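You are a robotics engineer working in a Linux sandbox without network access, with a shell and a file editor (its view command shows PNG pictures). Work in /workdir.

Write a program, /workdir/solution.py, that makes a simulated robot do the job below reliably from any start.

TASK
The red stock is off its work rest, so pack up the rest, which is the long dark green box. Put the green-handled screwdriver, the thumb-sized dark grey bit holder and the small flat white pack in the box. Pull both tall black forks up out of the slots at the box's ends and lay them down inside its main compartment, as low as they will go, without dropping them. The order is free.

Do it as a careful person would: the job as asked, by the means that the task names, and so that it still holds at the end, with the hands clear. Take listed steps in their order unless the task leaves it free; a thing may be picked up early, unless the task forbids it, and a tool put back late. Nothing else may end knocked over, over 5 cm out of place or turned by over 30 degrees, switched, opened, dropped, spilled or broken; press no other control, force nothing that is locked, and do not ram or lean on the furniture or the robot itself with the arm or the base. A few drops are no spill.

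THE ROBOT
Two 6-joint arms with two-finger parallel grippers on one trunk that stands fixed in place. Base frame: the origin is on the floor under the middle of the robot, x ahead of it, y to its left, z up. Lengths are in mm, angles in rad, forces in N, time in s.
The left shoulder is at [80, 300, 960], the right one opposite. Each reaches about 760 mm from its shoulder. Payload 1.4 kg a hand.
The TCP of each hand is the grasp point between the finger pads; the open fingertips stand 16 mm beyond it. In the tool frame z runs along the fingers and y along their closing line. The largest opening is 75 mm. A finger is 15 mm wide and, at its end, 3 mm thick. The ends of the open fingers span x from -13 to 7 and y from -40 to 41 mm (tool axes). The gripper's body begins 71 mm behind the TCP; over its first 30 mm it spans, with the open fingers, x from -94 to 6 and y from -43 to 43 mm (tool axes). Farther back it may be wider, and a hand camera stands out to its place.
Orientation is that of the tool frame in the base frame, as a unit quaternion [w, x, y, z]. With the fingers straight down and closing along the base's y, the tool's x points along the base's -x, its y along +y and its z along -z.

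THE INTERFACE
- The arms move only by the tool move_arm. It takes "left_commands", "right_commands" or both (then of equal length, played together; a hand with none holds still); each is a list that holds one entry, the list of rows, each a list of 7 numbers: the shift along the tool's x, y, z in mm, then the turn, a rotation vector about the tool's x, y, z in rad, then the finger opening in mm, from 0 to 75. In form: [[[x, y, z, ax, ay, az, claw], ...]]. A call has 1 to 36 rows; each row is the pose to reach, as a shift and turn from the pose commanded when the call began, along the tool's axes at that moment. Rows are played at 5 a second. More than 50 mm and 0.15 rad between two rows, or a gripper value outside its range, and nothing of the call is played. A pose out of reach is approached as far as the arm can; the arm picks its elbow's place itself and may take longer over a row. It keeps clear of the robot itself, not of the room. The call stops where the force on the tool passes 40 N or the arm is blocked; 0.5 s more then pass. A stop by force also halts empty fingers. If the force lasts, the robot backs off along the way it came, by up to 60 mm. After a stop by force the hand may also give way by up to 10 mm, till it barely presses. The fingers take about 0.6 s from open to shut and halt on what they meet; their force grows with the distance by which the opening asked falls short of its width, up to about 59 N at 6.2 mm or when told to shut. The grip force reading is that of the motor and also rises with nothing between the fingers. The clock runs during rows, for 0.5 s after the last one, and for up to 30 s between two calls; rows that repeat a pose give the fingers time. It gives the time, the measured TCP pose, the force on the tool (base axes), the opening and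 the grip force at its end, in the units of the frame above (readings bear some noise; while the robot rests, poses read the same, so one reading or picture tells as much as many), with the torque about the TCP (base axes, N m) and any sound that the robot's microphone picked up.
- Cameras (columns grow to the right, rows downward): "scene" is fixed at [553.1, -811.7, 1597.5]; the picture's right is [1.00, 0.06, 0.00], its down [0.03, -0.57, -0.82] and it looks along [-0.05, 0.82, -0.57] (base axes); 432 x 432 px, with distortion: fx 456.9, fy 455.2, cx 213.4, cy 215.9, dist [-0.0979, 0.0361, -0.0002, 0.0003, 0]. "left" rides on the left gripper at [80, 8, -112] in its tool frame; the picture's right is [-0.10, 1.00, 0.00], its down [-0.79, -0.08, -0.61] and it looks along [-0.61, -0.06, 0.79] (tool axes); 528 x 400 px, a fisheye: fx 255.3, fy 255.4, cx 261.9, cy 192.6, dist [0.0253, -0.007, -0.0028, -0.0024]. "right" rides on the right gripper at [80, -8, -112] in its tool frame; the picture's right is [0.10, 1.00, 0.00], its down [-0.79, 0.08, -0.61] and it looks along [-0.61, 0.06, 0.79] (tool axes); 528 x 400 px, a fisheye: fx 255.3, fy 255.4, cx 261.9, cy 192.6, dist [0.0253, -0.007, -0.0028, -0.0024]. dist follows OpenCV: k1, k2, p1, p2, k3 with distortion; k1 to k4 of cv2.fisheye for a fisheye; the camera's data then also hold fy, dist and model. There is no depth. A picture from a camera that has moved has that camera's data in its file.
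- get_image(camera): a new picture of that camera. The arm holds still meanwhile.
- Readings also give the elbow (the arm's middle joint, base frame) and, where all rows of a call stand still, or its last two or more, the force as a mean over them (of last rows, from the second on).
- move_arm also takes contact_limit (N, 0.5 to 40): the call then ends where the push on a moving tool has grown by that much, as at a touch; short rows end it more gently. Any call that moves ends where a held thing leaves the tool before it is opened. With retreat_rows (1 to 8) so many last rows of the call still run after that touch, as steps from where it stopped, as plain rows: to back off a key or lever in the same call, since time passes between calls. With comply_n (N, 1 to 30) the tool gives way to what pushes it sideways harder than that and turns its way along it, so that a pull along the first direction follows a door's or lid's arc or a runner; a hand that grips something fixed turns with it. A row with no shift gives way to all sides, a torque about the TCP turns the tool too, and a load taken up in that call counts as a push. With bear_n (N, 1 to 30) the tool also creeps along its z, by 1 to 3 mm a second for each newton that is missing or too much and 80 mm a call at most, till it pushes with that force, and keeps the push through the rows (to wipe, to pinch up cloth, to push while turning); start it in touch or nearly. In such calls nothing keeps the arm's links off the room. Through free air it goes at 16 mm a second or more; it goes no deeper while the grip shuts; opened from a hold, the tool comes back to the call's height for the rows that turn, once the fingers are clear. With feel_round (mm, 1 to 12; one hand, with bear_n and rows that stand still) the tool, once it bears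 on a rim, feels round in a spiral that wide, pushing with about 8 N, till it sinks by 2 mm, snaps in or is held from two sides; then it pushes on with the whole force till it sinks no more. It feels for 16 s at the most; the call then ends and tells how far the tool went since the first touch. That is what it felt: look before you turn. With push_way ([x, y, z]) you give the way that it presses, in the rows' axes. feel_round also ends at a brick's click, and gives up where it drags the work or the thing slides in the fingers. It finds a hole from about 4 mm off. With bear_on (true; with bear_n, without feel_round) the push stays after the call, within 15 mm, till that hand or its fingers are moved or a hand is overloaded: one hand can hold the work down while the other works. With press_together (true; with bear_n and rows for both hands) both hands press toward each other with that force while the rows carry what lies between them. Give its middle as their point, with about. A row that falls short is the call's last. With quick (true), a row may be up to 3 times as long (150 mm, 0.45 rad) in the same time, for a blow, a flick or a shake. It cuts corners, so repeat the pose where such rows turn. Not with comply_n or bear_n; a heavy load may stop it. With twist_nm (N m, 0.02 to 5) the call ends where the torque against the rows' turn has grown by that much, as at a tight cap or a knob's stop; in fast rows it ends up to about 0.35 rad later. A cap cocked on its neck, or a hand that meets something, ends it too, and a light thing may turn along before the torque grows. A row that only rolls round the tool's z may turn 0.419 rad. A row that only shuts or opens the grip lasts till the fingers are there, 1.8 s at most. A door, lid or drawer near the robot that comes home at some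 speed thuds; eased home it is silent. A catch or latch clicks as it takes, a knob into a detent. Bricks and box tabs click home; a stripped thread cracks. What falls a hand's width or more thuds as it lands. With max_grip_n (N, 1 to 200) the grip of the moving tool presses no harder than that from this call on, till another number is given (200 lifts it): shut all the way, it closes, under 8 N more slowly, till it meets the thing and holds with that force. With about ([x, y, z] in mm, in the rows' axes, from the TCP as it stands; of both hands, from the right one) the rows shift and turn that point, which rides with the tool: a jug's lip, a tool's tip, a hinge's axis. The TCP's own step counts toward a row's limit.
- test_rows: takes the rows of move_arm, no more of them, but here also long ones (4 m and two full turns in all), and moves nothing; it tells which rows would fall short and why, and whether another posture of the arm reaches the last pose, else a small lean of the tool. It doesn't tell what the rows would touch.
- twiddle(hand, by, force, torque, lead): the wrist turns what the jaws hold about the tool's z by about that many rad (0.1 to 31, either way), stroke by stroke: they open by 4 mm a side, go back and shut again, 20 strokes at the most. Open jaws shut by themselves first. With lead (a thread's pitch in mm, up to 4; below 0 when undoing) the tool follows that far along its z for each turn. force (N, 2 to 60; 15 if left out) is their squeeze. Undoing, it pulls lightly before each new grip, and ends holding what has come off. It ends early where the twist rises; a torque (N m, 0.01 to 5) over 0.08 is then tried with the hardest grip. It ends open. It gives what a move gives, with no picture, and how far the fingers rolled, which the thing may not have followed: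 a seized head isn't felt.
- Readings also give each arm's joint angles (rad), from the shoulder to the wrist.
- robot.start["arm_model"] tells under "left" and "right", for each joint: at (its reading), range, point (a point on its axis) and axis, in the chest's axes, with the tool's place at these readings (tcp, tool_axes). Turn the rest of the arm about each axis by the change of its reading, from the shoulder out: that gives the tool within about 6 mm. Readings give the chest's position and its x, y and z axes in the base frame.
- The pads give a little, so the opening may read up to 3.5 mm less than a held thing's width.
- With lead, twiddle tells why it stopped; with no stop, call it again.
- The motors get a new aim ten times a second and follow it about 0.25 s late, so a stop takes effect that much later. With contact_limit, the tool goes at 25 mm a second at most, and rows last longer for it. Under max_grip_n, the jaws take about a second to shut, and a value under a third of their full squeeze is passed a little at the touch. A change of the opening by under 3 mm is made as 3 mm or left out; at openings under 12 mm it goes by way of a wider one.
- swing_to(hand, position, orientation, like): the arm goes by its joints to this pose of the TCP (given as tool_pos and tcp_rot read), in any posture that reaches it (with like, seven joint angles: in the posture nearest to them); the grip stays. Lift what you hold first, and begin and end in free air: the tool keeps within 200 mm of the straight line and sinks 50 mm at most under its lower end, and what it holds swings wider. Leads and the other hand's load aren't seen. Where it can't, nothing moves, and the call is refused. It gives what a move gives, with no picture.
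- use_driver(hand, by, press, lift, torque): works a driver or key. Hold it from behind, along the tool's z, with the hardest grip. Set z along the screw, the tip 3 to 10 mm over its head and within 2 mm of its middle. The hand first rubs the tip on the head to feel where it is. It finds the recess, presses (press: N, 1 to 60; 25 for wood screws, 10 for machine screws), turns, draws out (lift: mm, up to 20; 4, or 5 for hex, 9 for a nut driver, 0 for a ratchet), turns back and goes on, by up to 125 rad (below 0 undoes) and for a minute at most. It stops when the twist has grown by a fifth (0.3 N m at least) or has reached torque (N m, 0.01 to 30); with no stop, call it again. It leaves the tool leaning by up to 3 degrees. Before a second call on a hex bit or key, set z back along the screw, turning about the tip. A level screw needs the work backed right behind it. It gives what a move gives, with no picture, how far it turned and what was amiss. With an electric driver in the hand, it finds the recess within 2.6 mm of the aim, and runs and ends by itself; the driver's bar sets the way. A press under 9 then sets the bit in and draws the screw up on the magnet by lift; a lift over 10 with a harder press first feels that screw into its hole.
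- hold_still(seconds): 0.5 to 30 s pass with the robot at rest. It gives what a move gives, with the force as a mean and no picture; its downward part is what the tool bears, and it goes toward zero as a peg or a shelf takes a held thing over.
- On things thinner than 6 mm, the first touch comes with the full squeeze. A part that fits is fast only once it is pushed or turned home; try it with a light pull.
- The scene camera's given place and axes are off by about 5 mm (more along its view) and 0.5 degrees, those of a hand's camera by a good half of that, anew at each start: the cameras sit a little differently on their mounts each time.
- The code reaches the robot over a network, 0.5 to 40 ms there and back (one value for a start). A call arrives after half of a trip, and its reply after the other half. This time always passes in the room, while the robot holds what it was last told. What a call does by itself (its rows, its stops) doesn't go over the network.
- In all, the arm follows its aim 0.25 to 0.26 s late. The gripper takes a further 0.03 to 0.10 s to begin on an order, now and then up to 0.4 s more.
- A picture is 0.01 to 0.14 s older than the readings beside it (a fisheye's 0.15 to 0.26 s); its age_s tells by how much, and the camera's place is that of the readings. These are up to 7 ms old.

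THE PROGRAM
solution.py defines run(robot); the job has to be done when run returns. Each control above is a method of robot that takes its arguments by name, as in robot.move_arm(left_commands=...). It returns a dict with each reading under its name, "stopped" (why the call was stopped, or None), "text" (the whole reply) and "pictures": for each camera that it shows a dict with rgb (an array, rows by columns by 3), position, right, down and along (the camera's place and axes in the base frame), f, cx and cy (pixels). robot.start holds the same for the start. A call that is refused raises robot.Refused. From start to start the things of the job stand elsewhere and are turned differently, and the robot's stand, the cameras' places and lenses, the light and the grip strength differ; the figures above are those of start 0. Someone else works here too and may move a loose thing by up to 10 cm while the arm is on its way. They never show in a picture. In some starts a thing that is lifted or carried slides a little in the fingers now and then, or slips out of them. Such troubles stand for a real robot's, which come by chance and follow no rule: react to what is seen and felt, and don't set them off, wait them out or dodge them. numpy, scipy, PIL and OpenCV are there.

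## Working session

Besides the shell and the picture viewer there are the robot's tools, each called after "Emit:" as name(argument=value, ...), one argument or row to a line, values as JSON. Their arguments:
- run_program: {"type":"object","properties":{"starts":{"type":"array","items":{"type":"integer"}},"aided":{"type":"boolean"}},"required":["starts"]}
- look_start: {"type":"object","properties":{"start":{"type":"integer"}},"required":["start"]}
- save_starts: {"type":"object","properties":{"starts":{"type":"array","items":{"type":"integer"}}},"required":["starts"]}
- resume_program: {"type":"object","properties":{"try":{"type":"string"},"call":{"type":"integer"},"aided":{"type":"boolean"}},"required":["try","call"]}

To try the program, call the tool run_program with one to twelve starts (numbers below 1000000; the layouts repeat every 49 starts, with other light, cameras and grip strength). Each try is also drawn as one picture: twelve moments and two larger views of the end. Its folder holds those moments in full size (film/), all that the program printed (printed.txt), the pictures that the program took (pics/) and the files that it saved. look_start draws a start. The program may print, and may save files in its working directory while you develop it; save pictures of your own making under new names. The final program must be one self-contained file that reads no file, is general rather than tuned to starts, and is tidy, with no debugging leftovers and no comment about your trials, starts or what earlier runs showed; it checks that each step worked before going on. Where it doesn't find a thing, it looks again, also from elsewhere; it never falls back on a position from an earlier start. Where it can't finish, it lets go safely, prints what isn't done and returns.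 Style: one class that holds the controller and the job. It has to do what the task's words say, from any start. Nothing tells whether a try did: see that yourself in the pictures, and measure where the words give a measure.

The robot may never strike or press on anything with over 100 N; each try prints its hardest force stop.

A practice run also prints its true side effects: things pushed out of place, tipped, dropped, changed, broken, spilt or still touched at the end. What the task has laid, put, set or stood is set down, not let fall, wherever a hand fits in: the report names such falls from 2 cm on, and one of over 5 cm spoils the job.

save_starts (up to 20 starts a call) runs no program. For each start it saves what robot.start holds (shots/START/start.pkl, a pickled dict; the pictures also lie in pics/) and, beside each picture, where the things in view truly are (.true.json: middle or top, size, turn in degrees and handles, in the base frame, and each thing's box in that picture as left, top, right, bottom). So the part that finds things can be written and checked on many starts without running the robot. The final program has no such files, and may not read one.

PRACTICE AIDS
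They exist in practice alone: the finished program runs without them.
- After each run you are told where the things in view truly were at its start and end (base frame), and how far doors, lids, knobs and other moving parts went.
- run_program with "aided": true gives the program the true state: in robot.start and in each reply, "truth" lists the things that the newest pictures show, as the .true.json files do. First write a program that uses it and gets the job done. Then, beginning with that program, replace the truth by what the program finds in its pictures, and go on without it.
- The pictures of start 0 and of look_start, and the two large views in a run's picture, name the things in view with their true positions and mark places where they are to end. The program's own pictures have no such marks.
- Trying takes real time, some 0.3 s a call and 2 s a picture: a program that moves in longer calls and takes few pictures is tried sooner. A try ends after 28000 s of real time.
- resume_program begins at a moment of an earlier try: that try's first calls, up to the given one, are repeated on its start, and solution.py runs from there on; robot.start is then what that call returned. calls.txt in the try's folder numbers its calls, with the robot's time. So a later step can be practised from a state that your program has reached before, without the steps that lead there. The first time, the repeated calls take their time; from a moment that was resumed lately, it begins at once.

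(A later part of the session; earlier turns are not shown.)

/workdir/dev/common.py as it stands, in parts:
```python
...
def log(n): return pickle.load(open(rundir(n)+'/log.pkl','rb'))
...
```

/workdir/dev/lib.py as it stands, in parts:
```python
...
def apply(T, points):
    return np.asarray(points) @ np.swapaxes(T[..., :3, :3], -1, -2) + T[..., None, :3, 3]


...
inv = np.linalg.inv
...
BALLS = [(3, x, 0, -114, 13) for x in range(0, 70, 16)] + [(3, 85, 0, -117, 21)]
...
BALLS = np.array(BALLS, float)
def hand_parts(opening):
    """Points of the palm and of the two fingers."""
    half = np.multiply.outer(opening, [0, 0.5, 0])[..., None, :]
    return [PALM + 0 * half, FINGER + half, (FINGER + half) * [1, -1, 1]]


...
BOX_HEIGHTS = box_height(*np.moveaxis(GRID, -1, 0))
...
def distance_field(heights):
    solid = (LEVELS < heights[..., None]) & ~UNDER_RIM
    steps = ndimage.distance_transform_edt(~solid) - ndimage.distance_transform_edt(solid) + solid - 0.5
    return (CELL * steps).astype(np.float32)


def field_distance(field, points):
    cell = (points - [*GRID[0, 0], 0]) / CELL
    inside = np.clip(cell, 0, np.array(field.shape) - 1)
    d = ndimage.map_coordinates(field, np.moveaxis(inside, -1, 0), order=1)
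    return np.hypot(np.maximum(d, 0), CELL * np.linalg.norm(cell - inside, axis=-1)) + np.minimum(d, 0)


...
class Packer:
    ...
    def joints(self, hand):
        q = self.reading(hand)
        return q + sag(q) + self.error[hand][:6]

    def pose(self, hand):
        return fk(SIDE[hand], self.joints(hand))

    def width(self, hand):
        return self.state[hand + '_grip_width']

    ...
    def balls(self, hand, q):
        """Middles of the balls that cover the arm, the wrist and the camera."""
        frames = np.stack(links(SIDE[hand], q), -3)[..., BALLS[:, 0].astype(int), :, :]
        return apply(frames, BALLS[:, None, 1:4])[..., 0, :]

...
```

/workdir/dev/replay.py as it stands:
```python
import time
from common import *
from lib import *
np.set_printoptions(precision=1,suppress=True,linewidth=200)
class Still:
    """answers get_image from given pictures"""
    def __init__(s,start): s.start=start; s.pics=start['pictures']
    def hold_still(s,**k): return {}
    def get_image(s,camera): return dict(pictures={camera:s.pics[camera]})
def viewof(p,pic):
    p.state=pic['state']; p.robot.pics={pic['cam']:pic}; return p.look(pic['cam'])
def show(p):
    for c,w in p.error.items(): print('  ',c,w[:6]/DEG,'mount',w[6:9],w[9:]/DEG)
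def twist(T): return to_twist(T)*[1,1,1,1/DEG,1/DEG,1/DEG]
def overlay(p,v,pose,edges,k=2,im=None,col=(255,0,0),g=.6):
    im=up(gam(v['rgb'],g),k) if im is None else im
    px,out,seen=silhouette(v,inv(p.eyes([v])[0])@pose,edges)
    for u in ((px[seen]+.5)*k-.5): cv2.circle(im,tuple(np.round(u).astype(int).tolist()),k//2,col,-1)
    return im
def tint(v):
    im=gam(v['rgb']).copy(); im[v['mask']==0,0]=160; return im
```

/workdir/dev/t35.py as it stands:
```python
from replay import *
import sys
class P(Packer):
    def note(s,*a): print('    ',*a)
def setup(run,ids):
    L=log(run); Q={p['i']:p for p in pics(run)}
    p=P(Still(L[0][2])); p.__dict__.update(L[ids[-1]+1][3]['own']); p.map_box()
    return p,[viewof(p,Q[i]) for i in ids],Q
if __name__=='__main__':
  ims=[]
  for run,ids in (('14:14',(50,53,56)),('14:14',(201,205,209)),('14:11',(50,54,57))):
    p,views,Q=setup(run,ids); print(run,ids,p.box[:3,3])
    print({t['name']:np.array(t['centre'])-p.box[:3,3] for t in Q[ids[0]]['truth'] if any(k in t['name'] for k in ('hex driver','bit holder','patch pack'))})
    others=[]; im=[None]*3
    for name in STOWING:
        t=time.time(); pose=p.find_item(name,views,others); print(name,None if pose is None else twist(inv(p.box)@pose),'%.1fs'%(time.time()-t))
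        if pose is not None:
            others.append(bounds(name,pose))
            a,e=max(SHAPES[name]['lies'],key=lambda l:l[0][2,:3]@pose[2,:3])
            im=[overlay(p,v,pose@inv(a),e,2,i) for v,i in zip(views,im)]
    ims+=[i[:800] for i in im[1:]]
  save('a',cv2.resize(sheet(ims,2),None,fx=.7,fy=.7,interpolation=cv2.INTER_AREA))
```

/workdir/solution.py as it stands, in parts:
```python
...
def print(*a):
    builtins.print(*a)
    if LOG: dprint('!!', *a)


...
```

```bash
cd /workdir; cp solution.py dev/good_016.py; cat > dev/t44.py <<'E'
from common import *
import sys
for run in sys.argv[1:]:
    L=log(run); last=None; s=run+': '
    for i,(n,k,r,x) in enumerate(L):
        for t in r.get('truth') or []:
            if t['name']=='green range box':
                c=(t['centre'][0],t['centre'][1],t['yaw'])
                if c!=last: s+=f'{i}{c} '; last=c
    print(s)
E
cd dev; python t44.py 16:3 16:4 16:8 16:16; grep -n "!!" ../runs/016_start3/debug.txt; sed -n '/# item bit holder/,/the box has moved/p' ../runs/016_start4/debug.txt | grep -v "hold_still\|get_image" | cut -c1-170
```

```text
16:3: 0(630.0, 60.0, -90.0) 140(631.0, 60.0, -90.0) 141(633.0, 60.0, -90.0) 203(634.0, 60.0, -90.0) 204(634.0, 60.0, -89.0) 205(635.0, 59.0, -89.0) 206(636.0, 59.0, -89.0) 
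16:4: 0(630.0, 110.0, -90.0) 141(631.0, 110.0, -90.0) 142(634.0, 110.0, -91.0) 143(635.0, 110.0, -91.0) 145(636.0, 110.0, -91.0) 
16:8: 0(680.0, 110.0, -90.0) 140(681.0, 110.0, -90.0) 142(682.0, 110.0, -90.0) 
16:16: 0(680.0, 160.0, -90.0) 144(681.0, 160.0, -90.0) 146(683.0, 160.0, -90.0) 147(684.0, 160.0, -91.0) 
165:!! bit holder: the hand does not get to it
199:!! bit holder: it is no longer where it was
254:!! bit holder: the box has moved
525:!! All is packed.
   # item bit holder left -2.617619552600961 [-255.6   23.3   13.1    4.8    1.6  -69.5  140.7   -2.2   -0.     1.3    1. ]
128  741s l n 3 at [-31.  -90.7 145.8] q [ 25.  50.  33.  56.  93. 108.] F [0.1, 0.4, -0.2] w 45.3 0.1  
129  759s l n 18 at [-252.7   26.3  120.1] q [ 30.   9.  87.  59. 102.  27.] F [3.8, -1.2, 1.0] w 45.3 0.1  
   # refind bit holder 0.3333333333333333 [ 6.  -6.9 -0.1  0.  -0.  -0. ]
132  762s l n 5 at [-256.2   22.3  105.5] q [ 31.   9.  90.  57. 103.  28.] F [0.5, 0.0, 1.2] w 45.3 0.0  
133  763s l n 4 at [-253.5   19.8   92.3] q [ 31.   9.  93.  53. 103.  28.] F [-0.5, 1.3, 1.9] w 45.3 0.0  
134  763s l n 4 at [-253.    19.    77.7] q [ 31.  10.  95.  50. 103.  28.] F [0.4, 0.6, 1.0] w 45.3 0.1  
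135  764s l n 3 at [-249.5   20.2   65.8] q [ 31.  11.  97.  48. 103.  28.] F [-0.7, -0.9, 2.0] w 45.3 0.0  
136  764s l n 3 at [-242.8   21.7   55. ] q [ 30.  12.  98.  45. 102.  26.] F [-1.7, 0.2, 0.9] w 45.3 0.0  
137  765s l n 3 at [-236.5   21.7   45.4] q [ 29.  13.  99.  44. 102.  26.] F [-1.2, -0.9, 1.4] w 45.3 0.0  
138  766s l n 4 at [-227.    23.2   35.6] q [ 28.  15.  98.  42. 101.  25.] F [-4.0, 1.7, -1.1] w 45.3 0.1  
139  766s l n 3 at [-216.    23.1   31.4] q [ 28.  18.  95.  43. 103.  25.] F [-3.5, 1.6, -1.6] w 45.3 0.0  
140  767s l n 3 at [-204.2   22.1   27.9] q [ 27.  22.  91.  44. 102.  24.] F [-4.4, 2.5, -1.5] w 45.3 0.1  
141  769s l n 4 at [-203.5   21.7   24.9] q [ 27.  25.  87.  48. 100.  23.] F [-8.1, 1.3, -0.1] w 45.3 0.1  
142  770s l n 2 at [-199.2   22.7   20.5] q [26. 26. 87. 47. 99. 22.] F [-2.8, -1.9, 3.1] w 45.3 0.1  
143  771s l n 2 at [-199.1   22.3   19.9] q [26. 25. 87. 47. 99. 22.] F [-1.3, -1.4, 3.0] w 45.3 0.1  
144  772s l n 2 at [-197.1   22.2   18.6] q [26. 25. 88. 46. 99. 22.] F [-1.1, -2.0, 3.2] w 45.3 0.1  
145  774s l n 3 at [-196.    23.3   19.2] q [26. 25. 88. 46. 99. 22.] F [-4.0, -0.8, 1.8] w 20.7 26.4  
146  789s l n 4 at [-196.8   23.7   21.5] q [26. 25. 87. 47. 99. 22.] F [-3.3, 1.5, -3.6] w 20.7 27.0  
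147  791s l n 5 at [-192.5   20.6   45. ] q [26. 24. 84. 49. 99. 23.] F [1.6, -0.9, -2.3] w 20.7 26.9  
148  792s l n 4 at [-203.5   22.1   55.9] q [ 27.  23.  83.  53. 100.  23.] F [0.9, 0.1, -1.2] w 20.7 26.7  
149  792s l n 3 at [-207.8   22.9   66.2] q [ 27.  22.  81.  56. 100.  24.] F [0.1, 0.5, -2.7] w 20.7 27.5  
150  794s l n 3 at [-209.1   22.6   78.9] q [ 27.  22.  79.  58. 100.  24.] F [0.2, -0.6, -2.3] w 20.7 27.2  
151  795s l n 3 at [-211.3   22.    91.3] q [27. 22. 76. 61. 99. 24.] F [-0.5, -0.1, -2.9] w 20.7 27.2  
152  796s l n 3 at [-213.2   22.9  102.6] q [27. 22. 74. 64. 99. 24.] F [0.0, -0.3, -2.7] w 20.7 26.8  
153  797s l n 3 at [-215.2   24.5  116.1] q [27. 22. 70. 67. 99. 23.] F [-3.1, 2.5, -3.0] w 20.7 26.6  
154  799s l n 3 at [-217.8   24.   126.4] q [27. 22. 68. 69. 99. 24.] F [-2.0, 0.6, -1.2] w 20.7 27.1  
155  800s l n 3 at [-220.2   25.4  137.7] q [27. 22. 65. 72. 99. 24.] F [-2.3, 2.8, -3.3] w 20.7 26.6  
156  828s l n 8 at [-73.  142.2 157.1] q [ 7. 42. 33. 69. 92.  5.] F [-3.0, 0.4, -0.4] w 20.7 27.4  
   # check box 0.28846153846153844 [ 2.6 -0.3  0.   0.  -0.   0. ]
!! bit holder: the box has moved
   # item bit holder left -1.0439573026352926 [-308.7   56.2    6.2    0.7    6.8  -69.9  111.4   53.1   -0.1    0.3    1. ]
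160  878s l n 2 at [-76.4 123.9 137. ] q [ 7. 43. 36. 67. 87.  6.] F [-1.0, 0.4, -0.1] w 20.7 27.2  
   # check box 0.4033412887828162 [-0.7  0.6 -0.  -0.  -0.  -0. ]
164  882s l n 3 at [-73.9 119.8 133.8] q [ 8. 44. 35. 67. 87.  7.] F [-4.2, 1.5, -1.8] w 20.7 27.4  
165  884s l n 4 at [-67.8 118.  121.4] q [ 8. 45. 36. 65. 87.  7.] F [-3.2, 0.9, -0.9] w 20.7 26.9  
166  885s l n 4 at [-70.5 116.2 104.6] q [ 8. 47. 36. 66. 88.  7.] F [-3.4, 1.1, -1.5] w 20.7 26.7  
167  886s l n 3 at [-70.4 117.5  96.6] q [ 8. 48. 34. 67. 88.  7.] F [-2.2, 0.8, -1.8] w 20.7 27.0  
168  887s l n 3 at [-72.2 115.5  80.8] q [ 9. 48. 37. 66. 89.  7.] F [0.6, 0.5, -0.3] w 20.7 26.7  
169  889s l n 3 at [-71.5 112.4  68.4] q [ 9. 50. 37. 66. 89.  7.] F [-12.9, 2.4, -4.5] w 20.7 26.6  
170  890s l n 3 at [-72.4 113.7  58.8] q [ 9. 52. 36. 67. 89.  7.] F [-4.3, 0.2, -1.5] w 20.7 26.7  
171  891s l n 3 at [-71.9 110.6  47. ] q [ 9. 54. 33. 69. 90.  7.] F [-2.0, 0.9, 0.1] w 20.7 27.0  
172  892s l n 4 at [-73.2 110.4  32.8] q [10. 55. 35. 68. 93.  8.] F [-0.3, 0.6, -1.0] w 20.7 26.5  
173  893s l n 2 at [-72.8 111.1  33.6] q [10. 55. 34. 68. 93.  8.] F [7.5, -0.8, 2.6] w 20.7 26.9  
174  894s l n 2 at [-74.1 111.2  34.6] q [10. 55. 35. 68. 93.  8.] F [10.1, -2.0, 2.6] w 20.7 27.1  
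175  895s l n 2 at [-73.9 111.2  36.7] q [10. 55. 35. 68. 93.  8.] F [-0.9, 0.9, -1.2] w 20.7 26.8  
   # lowered 1.640212979747289
   = green hex driver     [   2. -138.   23.] {'yaw': 158.0, 'tilt': 92, 'foot_top_z': [904.0, 942.0]}
   = grey bit holder      [-62. 112.  43.] {'yaw': -70.0, 'tilt': 0, 'foot_top_z': [917.0, 969.0]}
   = white patch pack     [-227. -191.   25.] {'yaw': -88.0, 'tilt': 0, 'foot_top_z': [900.0, 950.0]}
179  899s l n 2 at [-73.9 111.2  36.7] q [10. 55. 35. 68. 93.  8.] F [-0.7, 0.1, -0.2] w 24.6 0.1  
180  899s l n 3 at [-73.9 111.2  36.4] q [10. 55. 35. 68. 93.  8.] F [-0.3, -0.2, -1.9] w 32.7 0.1  
181  900s l n 4 at [-77.5 112.3  47.5] q [10. 53. 35. 69. 93.  8.] F [12.7, -2.7, 2.7] w 32.7 0.0  
182  906s l n 4 at [-79.  111.7  62.1] q [11. 50. 39. 67. 94.  8.] F [-7.0, 1.4, -4.8] w 32.7 0.1  
183  906s l n 3 at [-79.2 112.7  75.3] q [10. 49. 37. 68. 94.  8.] F [3.9, -0.7, -0.6] w 32.7 0.0  
184  907s l n 3 at [-82.1 112.   84.2] q [11. 46. 41. 65. 93.  8.] F [5.4, -0.8, 1.3] w 32.7 0.1  
185  908s l n 3 at [-83.4 112.6  97.1] q [10. 45. 40. 67. 93.  8.] F [4.1, -0.2, 0.0] w 32.7 0.0  
186  909s l n 3 at [-81.6 112.3 114.2] q [10. 43. 40. 66. 93.  8.] F [3.4, -1.2, 1.5] w 32.7 0.1  
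187  909s l n 2 at [-81.3 113.6 117.2] q [10. 43. 40. 66. 93.  7.] F [1.8, -0.3, 0.0] w 32.7 0.0  
188  910s l n 4 at [-81.5 111.2 137.4] q [10. 43. 34. 69. 93.  7.] F [-0.7, 0.1, 0.0] w 32.7 0.1  
   = green hex driver     [   2. -138.   23.] {'yaw': 158.0, 'tilt': 92, 'foot_top_z': [904.0, 942.0]}
   = green range box      [636. 110. 957.] {'yaw': -91.0, 'tilt': 0, 'foot_top_z': [900.0, 1015.0]}
   = grey bit holder      [-62. 112.  38.] {'yaw': -70.0, 'tilt': 0, 'foot_top_z': [912.0, 964.0]}
   = white patch pack     [-227. -191.   25.] {'yaw': -88.0, 'tilt': 0, 'foot_top_z': [900.0, 950.0]}
192  914s l n 16 at [-413.2  285.   262.8] q [-26. -25.  85.  80.  89.  -1.] F [1.9, -2.3, 2.5] w 32.7 0.1  
193  920s r n 17 at [-252.8 -284.7  142.9] q [ 5.  0. 97. 66. 75. 98.] F [2.1, 0.0, 2.6] w 75.0 0.2  
196  924s r n 6 at [-231.3 -145.1  152.1] q [27. 22. 66. 75. 83. 98.] F [-4.0, -1.6, -3.1] w 75.0 0.0  
199  928s r n 16 at [-386.1 -494.8  265. ] q [-24. -25.  84.  80.  91.   1.] F [0.9, 0.8, 1.5] w 75.0 0.1  
200  934s l n 35 at [-315.3   21.1  134.3] q [  50.   -1.  100.   72.  112. -108.] F [0.9, 0.2, 0.7] w 32.7 0.0  
203  941s l n 26 at [-343.7  141.7  105.6] q [ 14.  -4. 101.  70.  92.  -2.] F [1.5, -1.6, 1.0] w 32.7 0.0  
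204  945s l n 26 at [-285.  226.  143.] q [-22.  -6. 102.  69.  73.  99.] F [0.3, -0.6, -0.2] w 32.7 0.0  
207  951s l n 21 at [-412.3  282.8  263.8] q [-25. -25.  84.  80.  90.   0.] F [1.6, -2.6, -2.6] w 32.7 0.0  
   # candidate pack 0.79 [-223.7 -194.8] [-229.5 -194.1   -0.1    0.    -0.  -177.8] [0. 0. 1.]
   # candidate pack 0.49 [-217.6 -203.8] [-232.7 -193.8    0.2   -0.    -0.     1.8] [1. 0. 0.]
   # candidate pack 0.37 [-303.3 -423.3] [-302.8 -410.6   -0.    -0.    -0.    90.3] [1. 0. 0.]
   # item pack left -2.2493193133329026 [-175.7   28.3   27.    10.9    0.2  -62.6  150.1    8.9    0.     0.2    1. ]
209  984s l n 3 at [-413.9  282.8  265.8] q [-25. -25.  84.  80.  90.   0.] F [0.5, -1.3, 0.1] w 39.8 0.1  
210 1000s l n 22 at [-262.3 -191.8  137.8] q [ 55.  43.  35.  76. 118.  51.] F [0.7, -1.6, 1.7] w 39.8 0.0  
   # refind pack 0.7692307692307693 [-2.   1.5  0.2  0.   0.  -0. ]
213 1002s l n 4 at [-256.3 -191.9  130. ] q [ 55.  44.  35.  76. 119.  51.] F [-0.4, -0.2, 0.7] w 39.8 0.0  
214 1003s l n 4 at [-249.3 -192.5  117.3] q [ 55.  46.  35.  74. 119.  50.] F [-0.6, 0.4, 1.7] w 39.8 0.1  
215 1003s l n 4 at [-244.  -192.2  104.1] q [ 54.  47.  35.  74. 118.  50.] F [-1.0, 0.0, 0.1] w 39.8 0.2  
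216 1004s l n 3 at [-240.2 -192.    96.8] q [ 54.  47.  37.  72. 118.  49.] F [-1.4, -0.1, 0.1] w 39.8 0.1  
217 1005s l n 4 at [-239.7 -194.9   77.5] q [ 54.  48.  39.  70. 118.  50.] F [-2.0, 2.6, -2.0] w 39.8 0.0  
218 1006s l n 3 at [-235.3 -195.3   70.6] q [ 53.  48.  40.  68. 117.  49.] F [1.5, -1.8, 1.3] w 39.8 0.1  
219 1007s l n 3 at [-236.1 -195.2   53.3] q [ 53.  49.  44.  66. 117.  49.] F [-4.2, 7.9, -1.9] w 39.8 0.1  
220 1007s l n 4 at [-232.4 -194.6   47.8] q [ 52.  54.  34.  72. 114.  49.] F [-1.8, 2.7, 0.5] w 39.8 0.1  
221 1008s l n 4 at [-230.1 -193.9   32.8] q [ 51.  57.  31.  74. 112.  48.] F [1.4, -1.5, 1.2] w 39.8 0.1  
222 1009s l n 2 at [-232.7 -194.1   26.1] q [ 51.  57.  33.  73. 111.  48.] F [-1.3, 1.2, -0.6] w 39.8 0.0  
223 1009s l n 3 at [-231.7 -195.2   27.3] q [ 51.  56.  35.  72. 111.  48.] F [0.0, 0.4, -1.7] w 39.8 0.2  
224 1010s l n 2 at [-230.7 -196.1   36.7] q [ 51.  57.  31.  74. 112.  48.] F [-1.5, 1.5, -1.2] w 39.8 0.0  
225 1012s l n 3 at [-231.3 -195.4   36.4] q [ 51.  56.  33.  73. 112.  48.] F [3.7, -5.0, 1.9] w 13.1 27.2  
226 1028s l n 4 at [-232.9 -195.3   40.4] q [ 51.  56.  32.  74. 111.  47.] F [2.7, -4.9, 0.4] w 13.1 27.4  
227 1029s l n 5 at [-236.2 -194.7   62.7] q [ 51.  53.  32.  74. 110.  47.] F [3.5, -3.9, 0.1] w 13.1 27.9  
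228 1030s l n 3 at [-239.7 -192.4   68.7] q [ 51.  50.  36.  72. 110.  47.] F [2.4, -2.5, -0.5] w 13.1 27.5  
229 1031s l n 4 at [-242.7 -192.9   93.9] q [ 52.  49.  32.  75. 110.  47.] F [0.7, 1.6, -0.3] w 13.1 27.3  
230 1032s l n 2 at [-248.  -192.7   91.8] q [ 52.  47.  37.  73. 111.  48.] F [8.3, -10.4, 4.3] w 13.1 27.5  
231 1033s l n 4 at [-253.7 -192.   106.9] q [ 53.  46.  36.  75. 111.  48.] F [2.1, -1.7, 0.0] w 13.1 27.5  
232 1034s l n 3 at [-254.2 -187.7  122.5] q [ 52.  44.  35.  75. 111.  47.] F [-0.3, 0.3, -1.5] w 13.1 27.8  
233 1035s l n 3 at [-260.2 -189.   131. ] q [ 53.  43.  35.  76. 111.  48.] F [1.7, -2.1, 0.0] w 13.1 27.7  
234 1035s l n 3 at [-265.2 -187.4  140.2] q [ 53.  42.  36.  76. 111.  48.] F [3.6, -5.3, 2.7] w 13.1 28.2  
235 1036s l n 3 at [-269.  -185.6  152.8] q [ 53.  40.  35.  77. 111.  48.] F [2.3, -2.9, 0.7] w 13.1 27.5  
236 1049s l n 16 at [-71.5 149.  161. ] q [ 5. 42. 33. 67. 87. -0.] F [-8.6, 1.2, -3.3] w 13.1 27.8  
   # check box 0.3897550111358575 [ 0.3  2.1 -0.  -0.   0.  -0. ]
240 1053s l n 5 at [-68.9 149.9 143.3] q [ 5. 42. 36. 65. 87. -0.] F [-2.3, -0.3, 0.0] w 13.1 27.4  
241 1055s l n 4 at [-68.9 151.3 122.2] q [ 5. 43. 39. 64. 86.  0.] F [-5.9, -0.4, -2.5] w 13.1 26.9  
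242 1056s l n 2 at [-68.9 151.5 117.3] q [ 5. 44. 39. 64. 86. -0.] F [-2.2, -0.7, -0.4] w 13.1 27.5  
243 1057s l n 3 at [-67.9 151.6 105. ] q [ 4. 45. 40. 63. 86. -1.] F [-4.3, 0.2, -0.8] w 13.1 27.2  
244 1058s l n 3 at [-70.8 153.7  91. ] q [ 4. 44. 43. 62. 86. -1.] F [-4.2, -0.7, -1.9] w 13.1 27.6  
245 1059s l n 3 at [-71.5 152.2  80.9] q [ 5. 44. 45. 61. 86. -2.] F [8.5, -0.2, 3.8] w 13.1 27.4  
246 1060s l n 3 at [-69.5 153.5  69.7] q [ 5. 46. 44. 62. 86. -3.] F [0.4, -0.1, 1.7] w 13.1 27.6  
247 1061s l n 3 at [-67.9 149.8  56.3] q [ 5. 46. 48. 58. 87. -3.] F [2.2, 0.1, 0.4] w 13.1 27.7  
248 1063s l n 3 at [-64.3 151.4  50.2] q [ 5. 47. 47. 58. 88. -5.] F [-3.7, 1.2, -0.2] w 13.1 27.5  
249 1064s l n 2 at [-64.2 150.3  45.4] q [ 5. 48. 46. 58. 88. -5.] F [-1.1, 0.3, -0.2] w 13.1 27.7  
250 1066s l n 2 at [-64.1 150.   44.9] q [ 5. 48. 47. 58. 88. -5.] F [0.8, 0.6, 0.0] w 13.1 27.7  
251 1067s l n 2 at [-64.8 151.1  44.4] q [ 5. 48. 47. 58. 88. -5.] F [5.2, -0.2, 0.7] w 13.1 28.1  
   # lowered 3.467844134963138
   = green hex driver     [   2. -138.   23.] {'yaw': 158.0, 'tilt': 92, 'foot_top_z': [904.0, 942.0]}
   = grey bit holder      [-62. 112.  38.] {'yaw': -70.0, 'tilt': 0, 'foot_top_z': [912.0, 964.0]}
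   = white patch pack     [-56. 151.  37.] {'yaw': -99.0, 'tilt': 0, 'foot_top_z': [912.0, 962.0]}
255 1071s l n 2 at [-64.9 151.1  42. ] q [ 5. 48. 48. 57. 88. -5.] F [5.7, -1.0, 1.6] w 17.2 0.1  
256 1072s l n 3 at [-65.7 151.1  40.7] q [ 5. 48. 48. 57. 88. -5.] F [6.1, -1.2, 2.3] w 28.3 0.1  
257 1073s l n 4 at [-70.  151.9  46.9] q [ 5. 46. 49. 58. 88. -5.] F [3.1, -0.1, -0.8] w 28.3 0.1  
258 1082s l n 4 at [-72.5 151.1  54.8] q [ 6. 45. 49. 58. 89. -4.] F [2.0, -0.1, -1.4] w 28.3 0.0  
259 1083s l n 4 at [-72.7 149.5  73.4] q [ 6. 43. 50. 57. 88. -3.] F [12.7, -0.9, 4.3] w 28.3 0.0  
260 1084s l n 3 at [-74.2 151.8  80.6] q [ 5. 43. 48. 59. 88. -4.] F [-6.5, -0.5, -3.2] w 28.3 0.1  
261 1084s l n 4 at [-72.2 150.2  95.6] q [ 6. 43. 45. 61. 89. -4.] F [-2.8, 0.9, -3.0] w 28.3 0.1  
262 1085s l n 3 at [-75.2 150.4 105.6] q [ 6. 43. 43. 63. 90. -4.] F [0.8, 0.7, -1.9] w 28.3 0.0  
263 1085s l n 4 at [-78.4 146.5 120.6] q [ 7. 42. 40. 65. 90. -3.] F [1.9, 0.7, -0.5] w 28.3 0.0  
264 1086s l n 3 at [-81.4 144.  135.7] q [ 7. 41. 39. 67. 90. -3.] F [1.9, 0.0, -0.4] w 28.3 0.2  
   = green hex driver     [   2. -138.   23.] {'yaw': 158.0, 'tilt': 92, 'foot_top_z': [904.0, 942.0]}
   = green range box      [636. 110. 957.] {'yaw': -91.0, 'tilt': 0, 'foot_top_z': [900.0, 1015.0]}
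   = grey bit holder      [-62. 112.  38.] {'yaw': -70.0, 'tilt': 0, 'foot_top_z': [912.0, 964.0]}
   = white patch pack     [-56. 151.  37.] {'yaw': -99.0, 'tilt': 0, 'foot_top_z': [912.0, 962.0]}
   # release wide fork left 1.0 -85.86144759699717 [  4.3 128.8  39.4  21.1  21.6   4.    0.7  14.9  -3.2] [[  20.  -105.    53.9]]
   # release wide fork left -1.0 -136.02672888726292 [  6.1 117.8  39.3  -1.   19.6   4.    0.3   8.7 -22.9] [[ 40.  -70.   91.1]]
268 1176s l n 3 at [-81.2 143.4 138.2] q [ 7. 41. 38. 67. 90. -3.] F [0.0, 0.5, -1.2] w 60.3 0.0  
269 1194s l n 12 at [-99.  251.7 227.5] q [-9.  3. 98.  5. 80. -2.] F [6.1, -0.4, 2.6] w 60.3 0.0  
   # check box 0.49014778325123154 [-0.1 -0.2 -0.  -0.   0.  -0. ]
   # slot 0.5590551181102362 [ 1.   1.3 -0.2 -0.  -0.  -0. ]
273 1197s l n 5 at [-88.5 254.2 217.7] q [-8.  6. 97.  4. 80. -3.] F [-4.0, -0.7, -2.3] w 60.3 0.0  
274 1198s l n 4 at [-75.6 253.4 208.7] q [-8.  9. 94.  4. 80. -3.] F [-4.9, -0.5, -2.1] w 60.3 0.1  
275 1199s l n 4 at [-63.9 254.5 204.6] q [-8. 12. 91.  5. 81. -3.] F [-4.9, 0.6, -1.8] w 60.3 0.1  
276 1199s l n 4 at [-53.1 255.4 198. ] q [-8. 15. 89.  5. 81. -3.] F [-5.0, -1.2, -2.2] w 60.3 0.0  
277 1200s l n 4 at [-46.5 254.9 190.6] q [-7. 17. 87.  7. 82. -3.] F [-4.3, -0.8, -1.8] w 60.3 0.0  
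278 1201s l n 4 at [-39.4 255.  178.5] q [-7. 19. 85.  7. 81. -3.] F [-5.3, 0.3, -2.3] w 60.3 0.0  
279 1203s l n 3 at [-39.3 254.6 178.5] q [-7. 19. 85.  7. 81. -3.] F [-3.1, -0.8, -0.5] w 24.6 55.8  
280 1205s l n 4 at [-38.6 255.  192. ] q [-7. 19. 81. 11. 81. -4.] F [-3.7, -0.6, -3.7] w 24.6 56.3  
281 1206s l n 4 at [-39.  254.1 205.2] q [-7. 19. 79. 14. 81. -3.] F [-3.3, -0.3, -4.6] w 24.6 55.7  
282 1208s l n 4 at [-39.3 256.  223.1] q [-7. 20. 74. 17. 81. -3.] F [0.6, -0.8, -2.0] w 24.6 56.0  
283 1209s l n 4 at [-37.8 254.6 232.4] q [-7. 21. 70. 21. 81. -3.] F [-6.3, 0.9, -4.5] w 24.6 56.1  
284 1211s l n 4 at [-39.1 254.4 244.7] q [-7. 21. 67. 24. 81. -3.] F [-1.2, -0.6, -3.1] w 24.6 55.6  
285 1212s l n 4 at [-37.8 255.5 254.5] q [-7. 23. 63. 26. 81. -3.] F [-11.0, -2.1, -9.3] w 24.6 55.9  
   # held 0.42718446601941745 [-1.8 -0.1 -3.1 -0.  -0.6 -0.3]
   # release wide fork left 1.0 -85.85728188259417 [  4.4 160.   33.9  19.1  21.9   4.    3.5  13.4  -4.8] [[  20.  -105.    53.9]]
   # release wide fork left -1.0 -988.9103322862828 [  6.4  93.6  40.2 -11.9  23.8   4.   -0.2   0.7   0.5] [[ 40.  -70.   91.1]]
289 1292s l n 16 at [-43.6 -48.9 202.9] q [20. 32. 60. 31. 89. 82.] F [-2.4, 0.9, -2.1] w 24.6 56.1  
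   # check box 0.44696969696969696 [-1.3 -1.8  0.   0.   0.  -0. ]
293 1296s l n 4 at [-37.6 -51.  184.4] q [20. 33. 61. 29. 89. 82.] F [1.5, -0.2, -0.1] w 24.6 56.2  
294 1297s l n 3 at [-32.1 -55.7 177.5] q [21. 34. 62. 27. 89. 82.] F [0.0, 0.4, 0.3] w 24.6 55.8  
295 1298s l n 3 at [-27.  -59.8 163.9] q [21. 36. 62. 25. 89. 82.] F [-3.5, 1.9, -1.1] w 24.6 55.8  
296 1299s l n 3 at [-21.2 -61.2 156.7] q [21. 36. 63. 23. 90. 82.] F [0.4, 0.7, 0.9] w 24.6 55.7  
297 1300s l n 3 at [-18.  -68.5 139.6] q [22. 38. 64. 20. 91. 83.] F [0.1, 0.2, -0.6] w 24.6 55.4  
298 1300s l n 2 at [-13.7 -70.4 123.6] q [22. 40. 64. 19. 91. 83.] F [-4.0, 1.9, -2.7] w 24.6 56.2  
299 1301s l n 3 at [ -8.3 -76.8 122.5] q [22. 42. 62. 19. 91. 82.] F [-6.0, 3.6, -3.2] w 24.6 56.2  
300 1302s l n 3 at [ -2.7 -80.1 124.3] q [22. 42. 64. 14. 91. 82.] F [1.4, -0.6, 0.9] w 24.6 56.0  
301 1303s l n 5 at [ -0.8 -83.9 102.4] q [22. 43. 68.  9. 90. 83.] F [0.2, 0.9, 0.2] w 24.6 56.0  
302 1304s l n 3 at [ -4.  -89.5  94.1] q [23. 43. 70.  7. 90. 85.] F [0.9, 0.7, 0.2] w 24.6 55.6  
303 1305s l n 2 at [ -3.7 -89.6  93.4] q [23. 43. 70.  7. 90. 84.] F [-0.8, 0.8, 0.2] w 24.6 56.0  
304 1305s l n 2 at [ -2.8 -88.2  92.9] q [23. 43. 70.  6. 90. 84.] F [-1.3, 1.2, -0.6] w 24.6 55.7  
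   # lowered 1.9332859047195432
   = narrow rest fork     [  -5. -259.  165.] {'yaw': -91.0, 'tilt': 0, 'foot_top_z': [950.0, 1181.0]}
   = wide rest fork       [  29. -109.   75.] {'yaw': -33.0, 'tilt': 75, 'foot_top_z': [913.0, 1038.0]}
308 1309s l n 4 at [ -4.3 -88.7  92.6] q [23. 43. 68.  9. 89. 84.] F [-2.8, 1.0, -0.1] w 24.6 56.3  
309 1311s l n 5 at [ -9.6 -86.2  89.8] q [22. 44. 65. 16. 88. 84.] F [-5.6, 0.8, -1.9] w 25.3 2.2  
310 1312s l n 3 at [-16.4 -84.7  89.1] q [22. 45. 61. 22. 87. 83.] F [-5.3, 2.6, -1.8] w 37.5 0.3  
311 1313s l n 3 at [-17.3 -81.9  94. ] q [22. 45. 58. 26. 86. 83.] F [-5.8, 1.3, -1.1] w 50.4 0.1  
312 1314s l n 3 at [-20.4 -81.4  94. ] q [21. 46. 55. 30. 85. 82.] F [-8.5, 2.2, -2.2] w 62.3 0.1  
313 1315s l n 3 at [-21.6 -81.5 100. ] q [21. 48. 50. 35. 84. 82.] F [-7.7, 3.1, -1.3] w 75.0 0.0  
   = narrow rest fork     [  -5. -259.  165.] {'yaw': -91.0, 'tilt': 0, 'foot_top_z': [950.0, 1181.0]}
   = wide rest fork       [  16. -117.   53.] {'yaw': -78.0, 'tilt': 78, 'foot_top_z': [912.0, 993.0]}
317 1318s l n 3 at [-27.4 -77.6  96.1] q [21. 47. 51. 36. 84. 82.] F [6.2, -3.6, 1.1] w 75.0 0.0  
318 1319s l n 4 at [-33.3 -73.6 113.8] q [21. 44. 53. 36. 84. 82.] F [4.9, -3.4, 0.5] w 75.0 0.0  
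319 1327s l n 4 at [-38.  -71.7 126.6] q [21. 45. 48. 41. 83. 82.] F [-4.0, 1.3, -2.1] w 75.0 0.1  
320 1328s l n 3 at [-41.2 -71.4 135. ] q [21. 45. 45. 45. 84. 82.] F [-0.9, 0.8, -0.7] w 75.0 0.0  
321 1329s l n 4 at [-40.3 -69.3 148.1] q [21. 46. 41. 48. 83. 82.] F [-3.7, 1.0, -1.7] w 75.0 0.0  
322 1330s l n 4 at [-42.9 -65.1 155. ] q [20. 46. 39. 50. 83. 82.] F [8.2, -4.0, 0.5] w 75.0 0.0  
323 1334s l n 21 at [-416.7  286.9  264.7] q [-28. -25.  84.  80.  88.  -2.] F [2.8, 0.3, 5.4] w 75.0 0.1  
   = green hex driver     [   3. -138.   22.] {'yaw': 155.0, 'tilt': 93, 'foot_top_z': [902.0, 943.0]}
   = green range box      [636. 110. 957.] {'yaw': -91.0, 'tilt': 0, 'foot_top_z': [900.0, 1015.0]}
   = narrow rest fork     [  -5. -259.  165.] {'yaw': -91.0, 'tilt': 0, 'foot_top_z': [950.0, 1181.0]}
   = wide rest fork       [  16. -117.   53.] {'yaw': -78.0, 'tilt': 78, 'foot_top_z': [912.0, 993.0]}
   # release narrow fork right 1.0 -112.52876814262682 [  3.4 126.6  30.3  11.3  23.1   4.    0.5  14.9  15.2] [[  10.  -115.    79.2]]
   # release narrow fork right -1.0 -115.23955390646722 [  3.1 102.5  34.8   8.9  24.1   4.  -10.1  18.3   0.2] [[ 10. -90.  86.]]
325 1367s r n 3 at [-387.9 -494.9  263.5] q [-24. -25.  84.  80.  91.   0.] F [0.1, 0.2, 1.2] w 60.0 0.1  
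326 1378s r n 16 at [ -93.4 -260.9  211.4] q [ 23.   4. 108. -15. 114.   4.] F [-0.1, -0.2, 2.3] w 60.0 0.0  
   # check box 0.49673202614379086 [-1.4 -2.9  0.  -0.  -0.  -0. ]
   # slot 0.49230769230769234 [-3.7 -1.3  0.7 -0.  -0.  -0. ]
330 1382s r n 3 at [ -88.3 -260.4  199.9] q [ 23.   6. 108. -15. 115.   4.] F [-3.9, -2.2, -1.5] w 60.0 0.1  
331 1383s r n 3 at [ -77.4 -260.2  203.5] q [ 22.   8. 106. -15. 114.   4.] F [-3.0, -0.4, 0.6] w 60.0 0.1  
332 1384s r n 4 at [ -65.7 -260.9  196.2] q [ 21.  10. 103. -14. 113.   3.] F [-4.3, -0.8, -0.6] w 60.0 0.0  
333 1385s r n 3 at [ -55.9 -260.9  191.2] q [ 21.  13. 101. -13. 113.   4.] F [-4.7, -1.6, -1.2] w 60.0 0.1  
334 1385s r n 4 at [ -47.9 -261.3  185. ] q [ 20.  15.  98. -11. 112.   5.] F [-4.7, -1.2, -1.8] w 60.0 0.0  
335 1386s r n 4 at [ -36.2 -260.2  176.5] q [ 19.  17.  96. -11. 110.   5.] F [-4.2, -0.5, -0.8] w 60.0 0.0  
336 1387s r n 3 at [ -35.1 -261.7  177.1] q [ 19.  18.  96. -11. 111.   4.] F [-0.4, 0.2, 0.0] w 24.6 56.6  
337 1390s r n 4 at [ -34.5 -261.3  185.9] q [ 19.  18.  93.  -8. 111.   5.] F [-5.6, -3.1, -6.1] w 24.6 56.2  
338 1392s r n 4 at [ -33.8 -261.9  195.6] q [ 19.  17.  91.  -5. 110.   5.] F [-1.1, -0.4, -3.9] w 24.6 56.1  
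339 1394s r n 4 at [ -33.3 -261.4  203.9] q [ 19.  17.  89.  -3. 110.   4.] F [0.7, 0.7, -4.4] w 24.6 55.6  
340 1395s r n 4 at [ -35.7 -261.4  219.3] q [ 19.  17.  87.  -2. 110.   4.] F [-0.3, -0.8, -4.5] w 24.6 56.4  
341 1397s r n 4 at [ -35.9 -262.7  235.7] q [ 19.  16.  84.   2. 110.   4.] F [-0.8, 0.3, -4.8] w 24.6 56.0  
342 1399s r n 4 at [ -37.5 -262.   252.2] q [ 19.  17.  80.   6. 110.   4.] F [-3.5, -1.1, -5.3] w 24.6 56.5  
   # held 0.5 [ 0.7  0.3 -0.5 -0.2 -0.5 -0. ]
   # release narrow fork right 1.0 -112.4705548449019 [  3.7 142.1  30.9  43.3  23.1   4.    0.7  15.1  13.7] [[  10.  -115.    79.2]]
   # release narrow fork right -1.0 -117.5335160382702 [  2.  145.6  36.9  24.2  46.    4.  -14.2   5.9  -5.8] [[  0.  -90.   86.2]]
346 1429s r n 16 at [-49.1 -80.4 201.5] q [ 42.  50.  35.  33. 127. -62.] F [-1.0, -1.6, -1.4] w 24.6 55.6  
   # check box 0.515527950310559 [-1.  -2.3 -0.   0.   0.  -0. ]
350 1434s r n 6 at [-43.4 -80.7 169.3] q [ 42.  51.  41.  29. 127. -62.] F [-2.1, -2.7, -2.2] w 24.6 56.6  
351 1435s r n 3 at [-34.9 -83.1 171.7] q [ 41.  51.  41.  27. 126. -62.] F [-1.7, -0.6, -0.8] w 24.6 55.8  
352 1437s r n 4 at [-28.1 -85.9 151.2] q [ 40.  52.  43.  24. 126. -63.] F [-4.4, -4.0, -2.2] w 24.6 56.0  
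353 1438s r n 3 at [-21.7 -88.2 145.2] q [ 40.  52.  45.  21. 125. -63.] F [5.9, 5.2, 2.3] w 24.6 55.4  
354 1439s r n 3 at [-17.6 -91.3 133.8] q [ 39.  52.  48.  18. 124. -64.] F [3.9, 3.6, 0.0] w 24.6 56.0  
355 1440s r n 3 at [-11.2 -97.8 130.9] q [ 38.  52.  49.  17. 124. -64.] F [3.6, 3.0, -0.7] w 24.6 55.9  
356 1441s r n 4 at [  -9.3 -101.   118.8] q [ 38.  54.  46.  20. 124. -61.] F [-8.5, -7.4, -3.8] w 24.6 55.3  
   # lowered 1.9581226391933508
   = narrow rest fork     [  20. -101.  108.] {'yaw': -23.0, 'tilt': 75, 'foot_top_z': [948.0, 1069.0]}
   = wide rest fork       [  16. -117.   53.] {'yaw': -75.0, 'tilt': 79, 'foot_top_z': [912.0, 993.0]}
360 1447s r n 5 at [ -11.6 -101.   108.3] q [ 37.  54.  46.  23. 121. -60.] F [11.2, 9.4, 0.0] w 24.6 55.9  
361 1449s r n 4 at [ -14.9 -100.8  113.4] q [ 37.  53.  44.  28. 118. -61.] F [2.1, 2.4, -1.9] w 25.1 2.7  
362 1451s r n 4 at [-18.4 -99.8 132.2] q [ 37.  51.  43.  30. 115. -61.] F [5.7, 4.6, -0.8] w 37.5 0.0  
363 1452s r n 6 at [-22.5 -99.2 135.4] q [ 36.  52.  40.  35. 111. -62.] F [-0.9, -0.2, 0.7] w 49.7 0.0  
364 1454s r n 5 at [-25.6 -99.5 123.2] q [ 36.  53.  37.  40. 108. -62.] F [-7.5, -4.5, -3.2] w 62.6 0.1  
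365 1455s r n 5 at [-27.9 -98.6 119.2] q [ 35.  54.  35.  43. 105. -63.] F [-6.3, -4.1, -2.2] w 72.5 0.0  
   = narrow rest fork     [  55. -115.   66.] {'yaw': -25.0, 'tilt': 80, 'foot_top_z': [912.0, 1019.0]}
   = wide rest fork       [  18. -116.   54.] {'yaw': -25.0, 'tilt': 86, 'foot_top_z': [912.0, 996.0]}
369 1458s r n 3 at [-31.4 -98.8 122.5] q [ 35.  53.  34.  44. 105. -63.] F [4.1, 2.7, 0.9] w 72.5 0.1  
370 1458s r n 3 at [ -39.8 -103.6  124.3] q [ 35.  50.  40.  42. 105. -62.] F [2.9, 1.1, 0.2] w 72.5 0.0  
371 1462s r n 4 at [ -44.1 -102.6  135. ] q [ 35.  49.  40.  44. 103. -64.] F [5.8, 4.3, 1.3] w 72.5 0.0  
372 1463s r n 4 at [ -47.7 -106.1  146.3] q [ 35.  47.  39.  46. 102. -64.] F [5.1, 3.6, 0.6] w 72.5 0.0  
373 1463s r n 4 at [ -52.7 -108.5  163. ] q [ 35.  46.  37.  48. 102. -63.] F [11.4, 9.1, 5.9] w 72.5 0.1  
374 1464s r n 3 at [ -55.5 -111.1  174. ] q [ 35.  45.  38.  48. 102. -63.] F [-3.5, -2.2, -2.9] w 72.5 0.1  
375 1466s r n 23 at [-388.3 -496.4  265.6] q [-26. -25.  84.  80.  89.  -1.] F [1.9, 1.2, 2.1] w 72.5 0.1  
   = green range box      [636. 110. 957.] {'yaw': -91.0, 'tilt': 0, 'foot_top_z': [900.0, 1015.0]}
   = narrow rest fork     [  55. -115.   66.] {'yaw': -25.0, 'tilt': 80, 'foot_top_z': [912.0, 1019.0]}
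   = wide rest fork       [  18. -116.   54.] {'yaw': -25.0, 'tilt': 86, 'foot_top_z': [912.0, 996.0]}
!! All is packed.
```

```bash
cd /workdir/dev; cat > t45.py <<'E'
from t35 import *
for run,ids in (('16:4',(139,140,141,145)),('16:3',(139,140,141,202,203,204)),('16:8',(139,140,142)),('16:16',(143,144,146))):
    L=log(run); p=P(Still(L[0][2]))
    for i in ids:
        p.__dict__.update(L[i][3]['own']); p.state=L[i][3]['last']; h='left' if 'left_commands' in L[i][1] else 'right'
        T=inv(p.box)@p.pose(h); pts=np.concatenate(hand_parts(p.width(h))); W=apply(T,pts)
        f=distance_field(BOX_HEIGHTS) if i==ids[0] else f
        d=field_distance(f,W); k=d.argmin(); B=apply(inv(p.box),p.balls(h,p.joints(h))); db=field_distance(f,B)-BALLS[:,4]; j=db.argmin()
        print(run,i,h,'tcp',T[:3,3],'z',T[:3,2].round(2).tolist(),'x',T[:3,0].round(2).tolist(),'| %.0f'%d[k],pts[k],W[k].round(),'| ball %.0f'%db[j],BALLS[j],B[j].round())
E
python t45.py; for s in 3 8 16; do grep -E "refind bit|item bit" ../runs/016_start$s/debug.txt | cut -c1-150; done
```

```text
16:4 139 left tcp [-216.    23.1   31.4] z [0.45, 0.02, -0.89] x [-0.89, -0.02, -0.45] | 38 [-94. -43. -71.] [-163.  -19.  137.] | ball 53 [   3.  -44.    0. -120.   33.] [-231.   22.  158.]
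16:4 140 left tcp [-204.2   22.1   27.9] z [0.43, 0.01, -0.9] x [-0.9, -0.01, -0.43] | 25 [-94. -43. -71.] [-149.  -21.  132.] | ball 47 [   3.  -44.    0. -120.   33.] [-216.   21.  155.]
16:4 141 left tcp [-203.5   21.7   24.9] z [0.38, 0.01, -0.93] x [-0.93, 0.01, -0.38] | 16 [-94. -43. -71.] [-144.  -23.  126.] | ball 45 [   3.  -44.    0. -120.   33.] [-208.   20.  153.]
16:4 145 left tcp [-196.    23.3   19.2] z [0.39, -0.01, -0.92] x [-0.92, 0.0, -0.39] | 9 [-94.  43. -71.] [-137.   66.  121.] | ball 42 [   3.  -44.    0. -120.   33.] [-202.   24.  147.]
16:3 139 left tcp [-172.2  -57.2   36.6] z [0.59, -0.12, -0.8] x [-0.78, 0.18, -0.61] | 14 [-61.2  34.5 -50.2] [-147.  -28.  114.] | ball 48 [   3.  -44.    0. -120.   33.] [-209.  -51.  159.]
16:3 140 left tcp [-169.7  -59.5   36.8] z [0.61, -0.14, -0.78] x [-0.76, 0.18, -0.62] | 12 [-61.2  34.5 -50.2] [-146.  -30.  114.] | ball 48 [   3.  -44.    0. -120.   33.] [-209.  -51.  158.]
16:3 141 left tcp [-167.1  -61.6   36.3] z [0.61, -0.15, -0.78] x [-0.76, 0.17, -0.63] | 10 [-61.2  34.5 -50.2] [-144.  -31.  114.] | ball 47 [   3.  -44.    0. -120.   33.] [-207.  -51.  157.]
16:3 202 left tcp [-186.   -59.    22.9] z [0.55, 0.02, -0.83] x [-0.83, -0.0, -0.55] | 22 [-80.  -22.6 -64. ] [-154.  -82.  120.] | ball 43 [   3.  -44.    0. -120.   33.] [-215.  -61.  147.]
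16:3 203 left tcp [-178.   -57.8   22.1] z [0.55, 0.01, -0.84] x [-0.84, 0.01, -0.55] | 14 [-80.   22.6 -64. ] [-146.  -37.  120.] | ball 42 [   3.  -44.    0. -120.   33.] [-207.  -59.  147.]
16:3 204 left tcp [-178.2  -58.    21.9] z [0.54, 0.01, -0.84] x [-0.84, 0.02, -0.54] | 13 [-80.   22.6 -64. ] [-145.  -37.  119.] | ball 42 [   3.  -44.    0. -120.   33.] [-206.  -59.  147.]
16:8 139 left tcp [-178.1  -66.8   30.3] z [0.51, -0.01, -0.86] x [-0.86, 0.03, -0.51] | 12 [-71.7  22.8 -57.7] [-145.  -45.  116.] | ball 46 [   3.  -44.    0. -120.   33.] [-201.  -66.  156.]
16:8 140 left tcp [-176.1  -67.4   30.3] z [0.52, -0.01, -0.86] x [-0.86, 0.02, -0.52] | 11 [-71.7  22.8 -57.7] [-144.  -46.  117.] | ball 46 [   3.  -44.    0. -120.   33.] [-200.  -67.  156.]
16:8 142 left tcp [-173.4  -65.7   30.5] z [0.52, -0.01, -0.85] x [-0.85, 0.03, -0.52] | 10 [-71.7  10.2 -57.7] [-142.  -57.  117.] | ball 45 [   3.  -44.    0. -120.   33.] [-199.  -66.  156.]
16:16 143 left tcp [-186.4   60.8   28.8] z [0.46, 0.0, -0.89] x [-0.89, 0.01, -0.46] | 14 [-80.  22. -64.] [-144.   82.  122.] | ball 46 [   3.  -44.    0. -120.   33.] [-202.   60.  156.]
16:16 144 left tcp [-186.6   60.3   28.2] z [0.44, 0.0, -0.9] x [-0.9, 0.01, -0.44] | 13 [-80.  22. -64.] [-143.   82.  121.] | ball 46 [   3.  -44.    0. -120.   33.] [-201.   60.  155.]
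16:16 146 left tcp [-181.6   61.7   28.3] z [0.46, -0.0, -0.89] x [-0.89, 0.01, -0.46] | 10 [-71.7  22.  -57.7] [-144.   83.  113.] | ball 44 [   3.  -44.    0. -120.   33.] [-198.   62.  155.]
   # item bit holder left -7.307756773381949 [-48.2  36.9 -10.9   5.    3.1 -66.9 118.3  -0.1   0.3  10.6   1.1]
   # refind bit holder 0.5333333333333333 [-2.1 -0.1  0.3  0.   0.   0. ]
   # item bit holder left -6.159140139555817 [ 43.7  32.2  28.2   4.9   6.9 -62.3  84.6   0.5   0.    3.7   1. ]
   # refind bit holder 0.0 [-2.2 -5.9  0.  -0.   0.   0. ]
   # item bit holder left -5.984174052272189 [311.1  33.3 -14.3   5.    3.9 -65.7  59.8   0.1   0.7   6.5   1.1]
   # refind bit holder 0.36666666666666664 [-8.4  4.4 -0.   0.  -0.   0. ]
   # item bit holder left -3.4536291891846256 [339.4  28.4  16.   -7.7   5.1 -65.9  79.7  28.3   0.1   6.6   1. ]
   # item bit holder left -7.2191848555077485 [-35.1  31.4  17.4   5.    6.5 -61.  150.9  -0.1   0.    1.5   2.9]
   # refind bit holder 0.43333333333333335 [-1.6 -0.1  0.1  0.  -0.  -0. ]
   # item bit holder left -4.532805068137804 [-66.4  27.6  28.1   4.9   5.7 -63.9 139.6  -0.2   0.5   0.1   1.1]
   # refind bit holder 0.5 [ 4.3  5.5  0.2  0.   0.  -0. ]
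```

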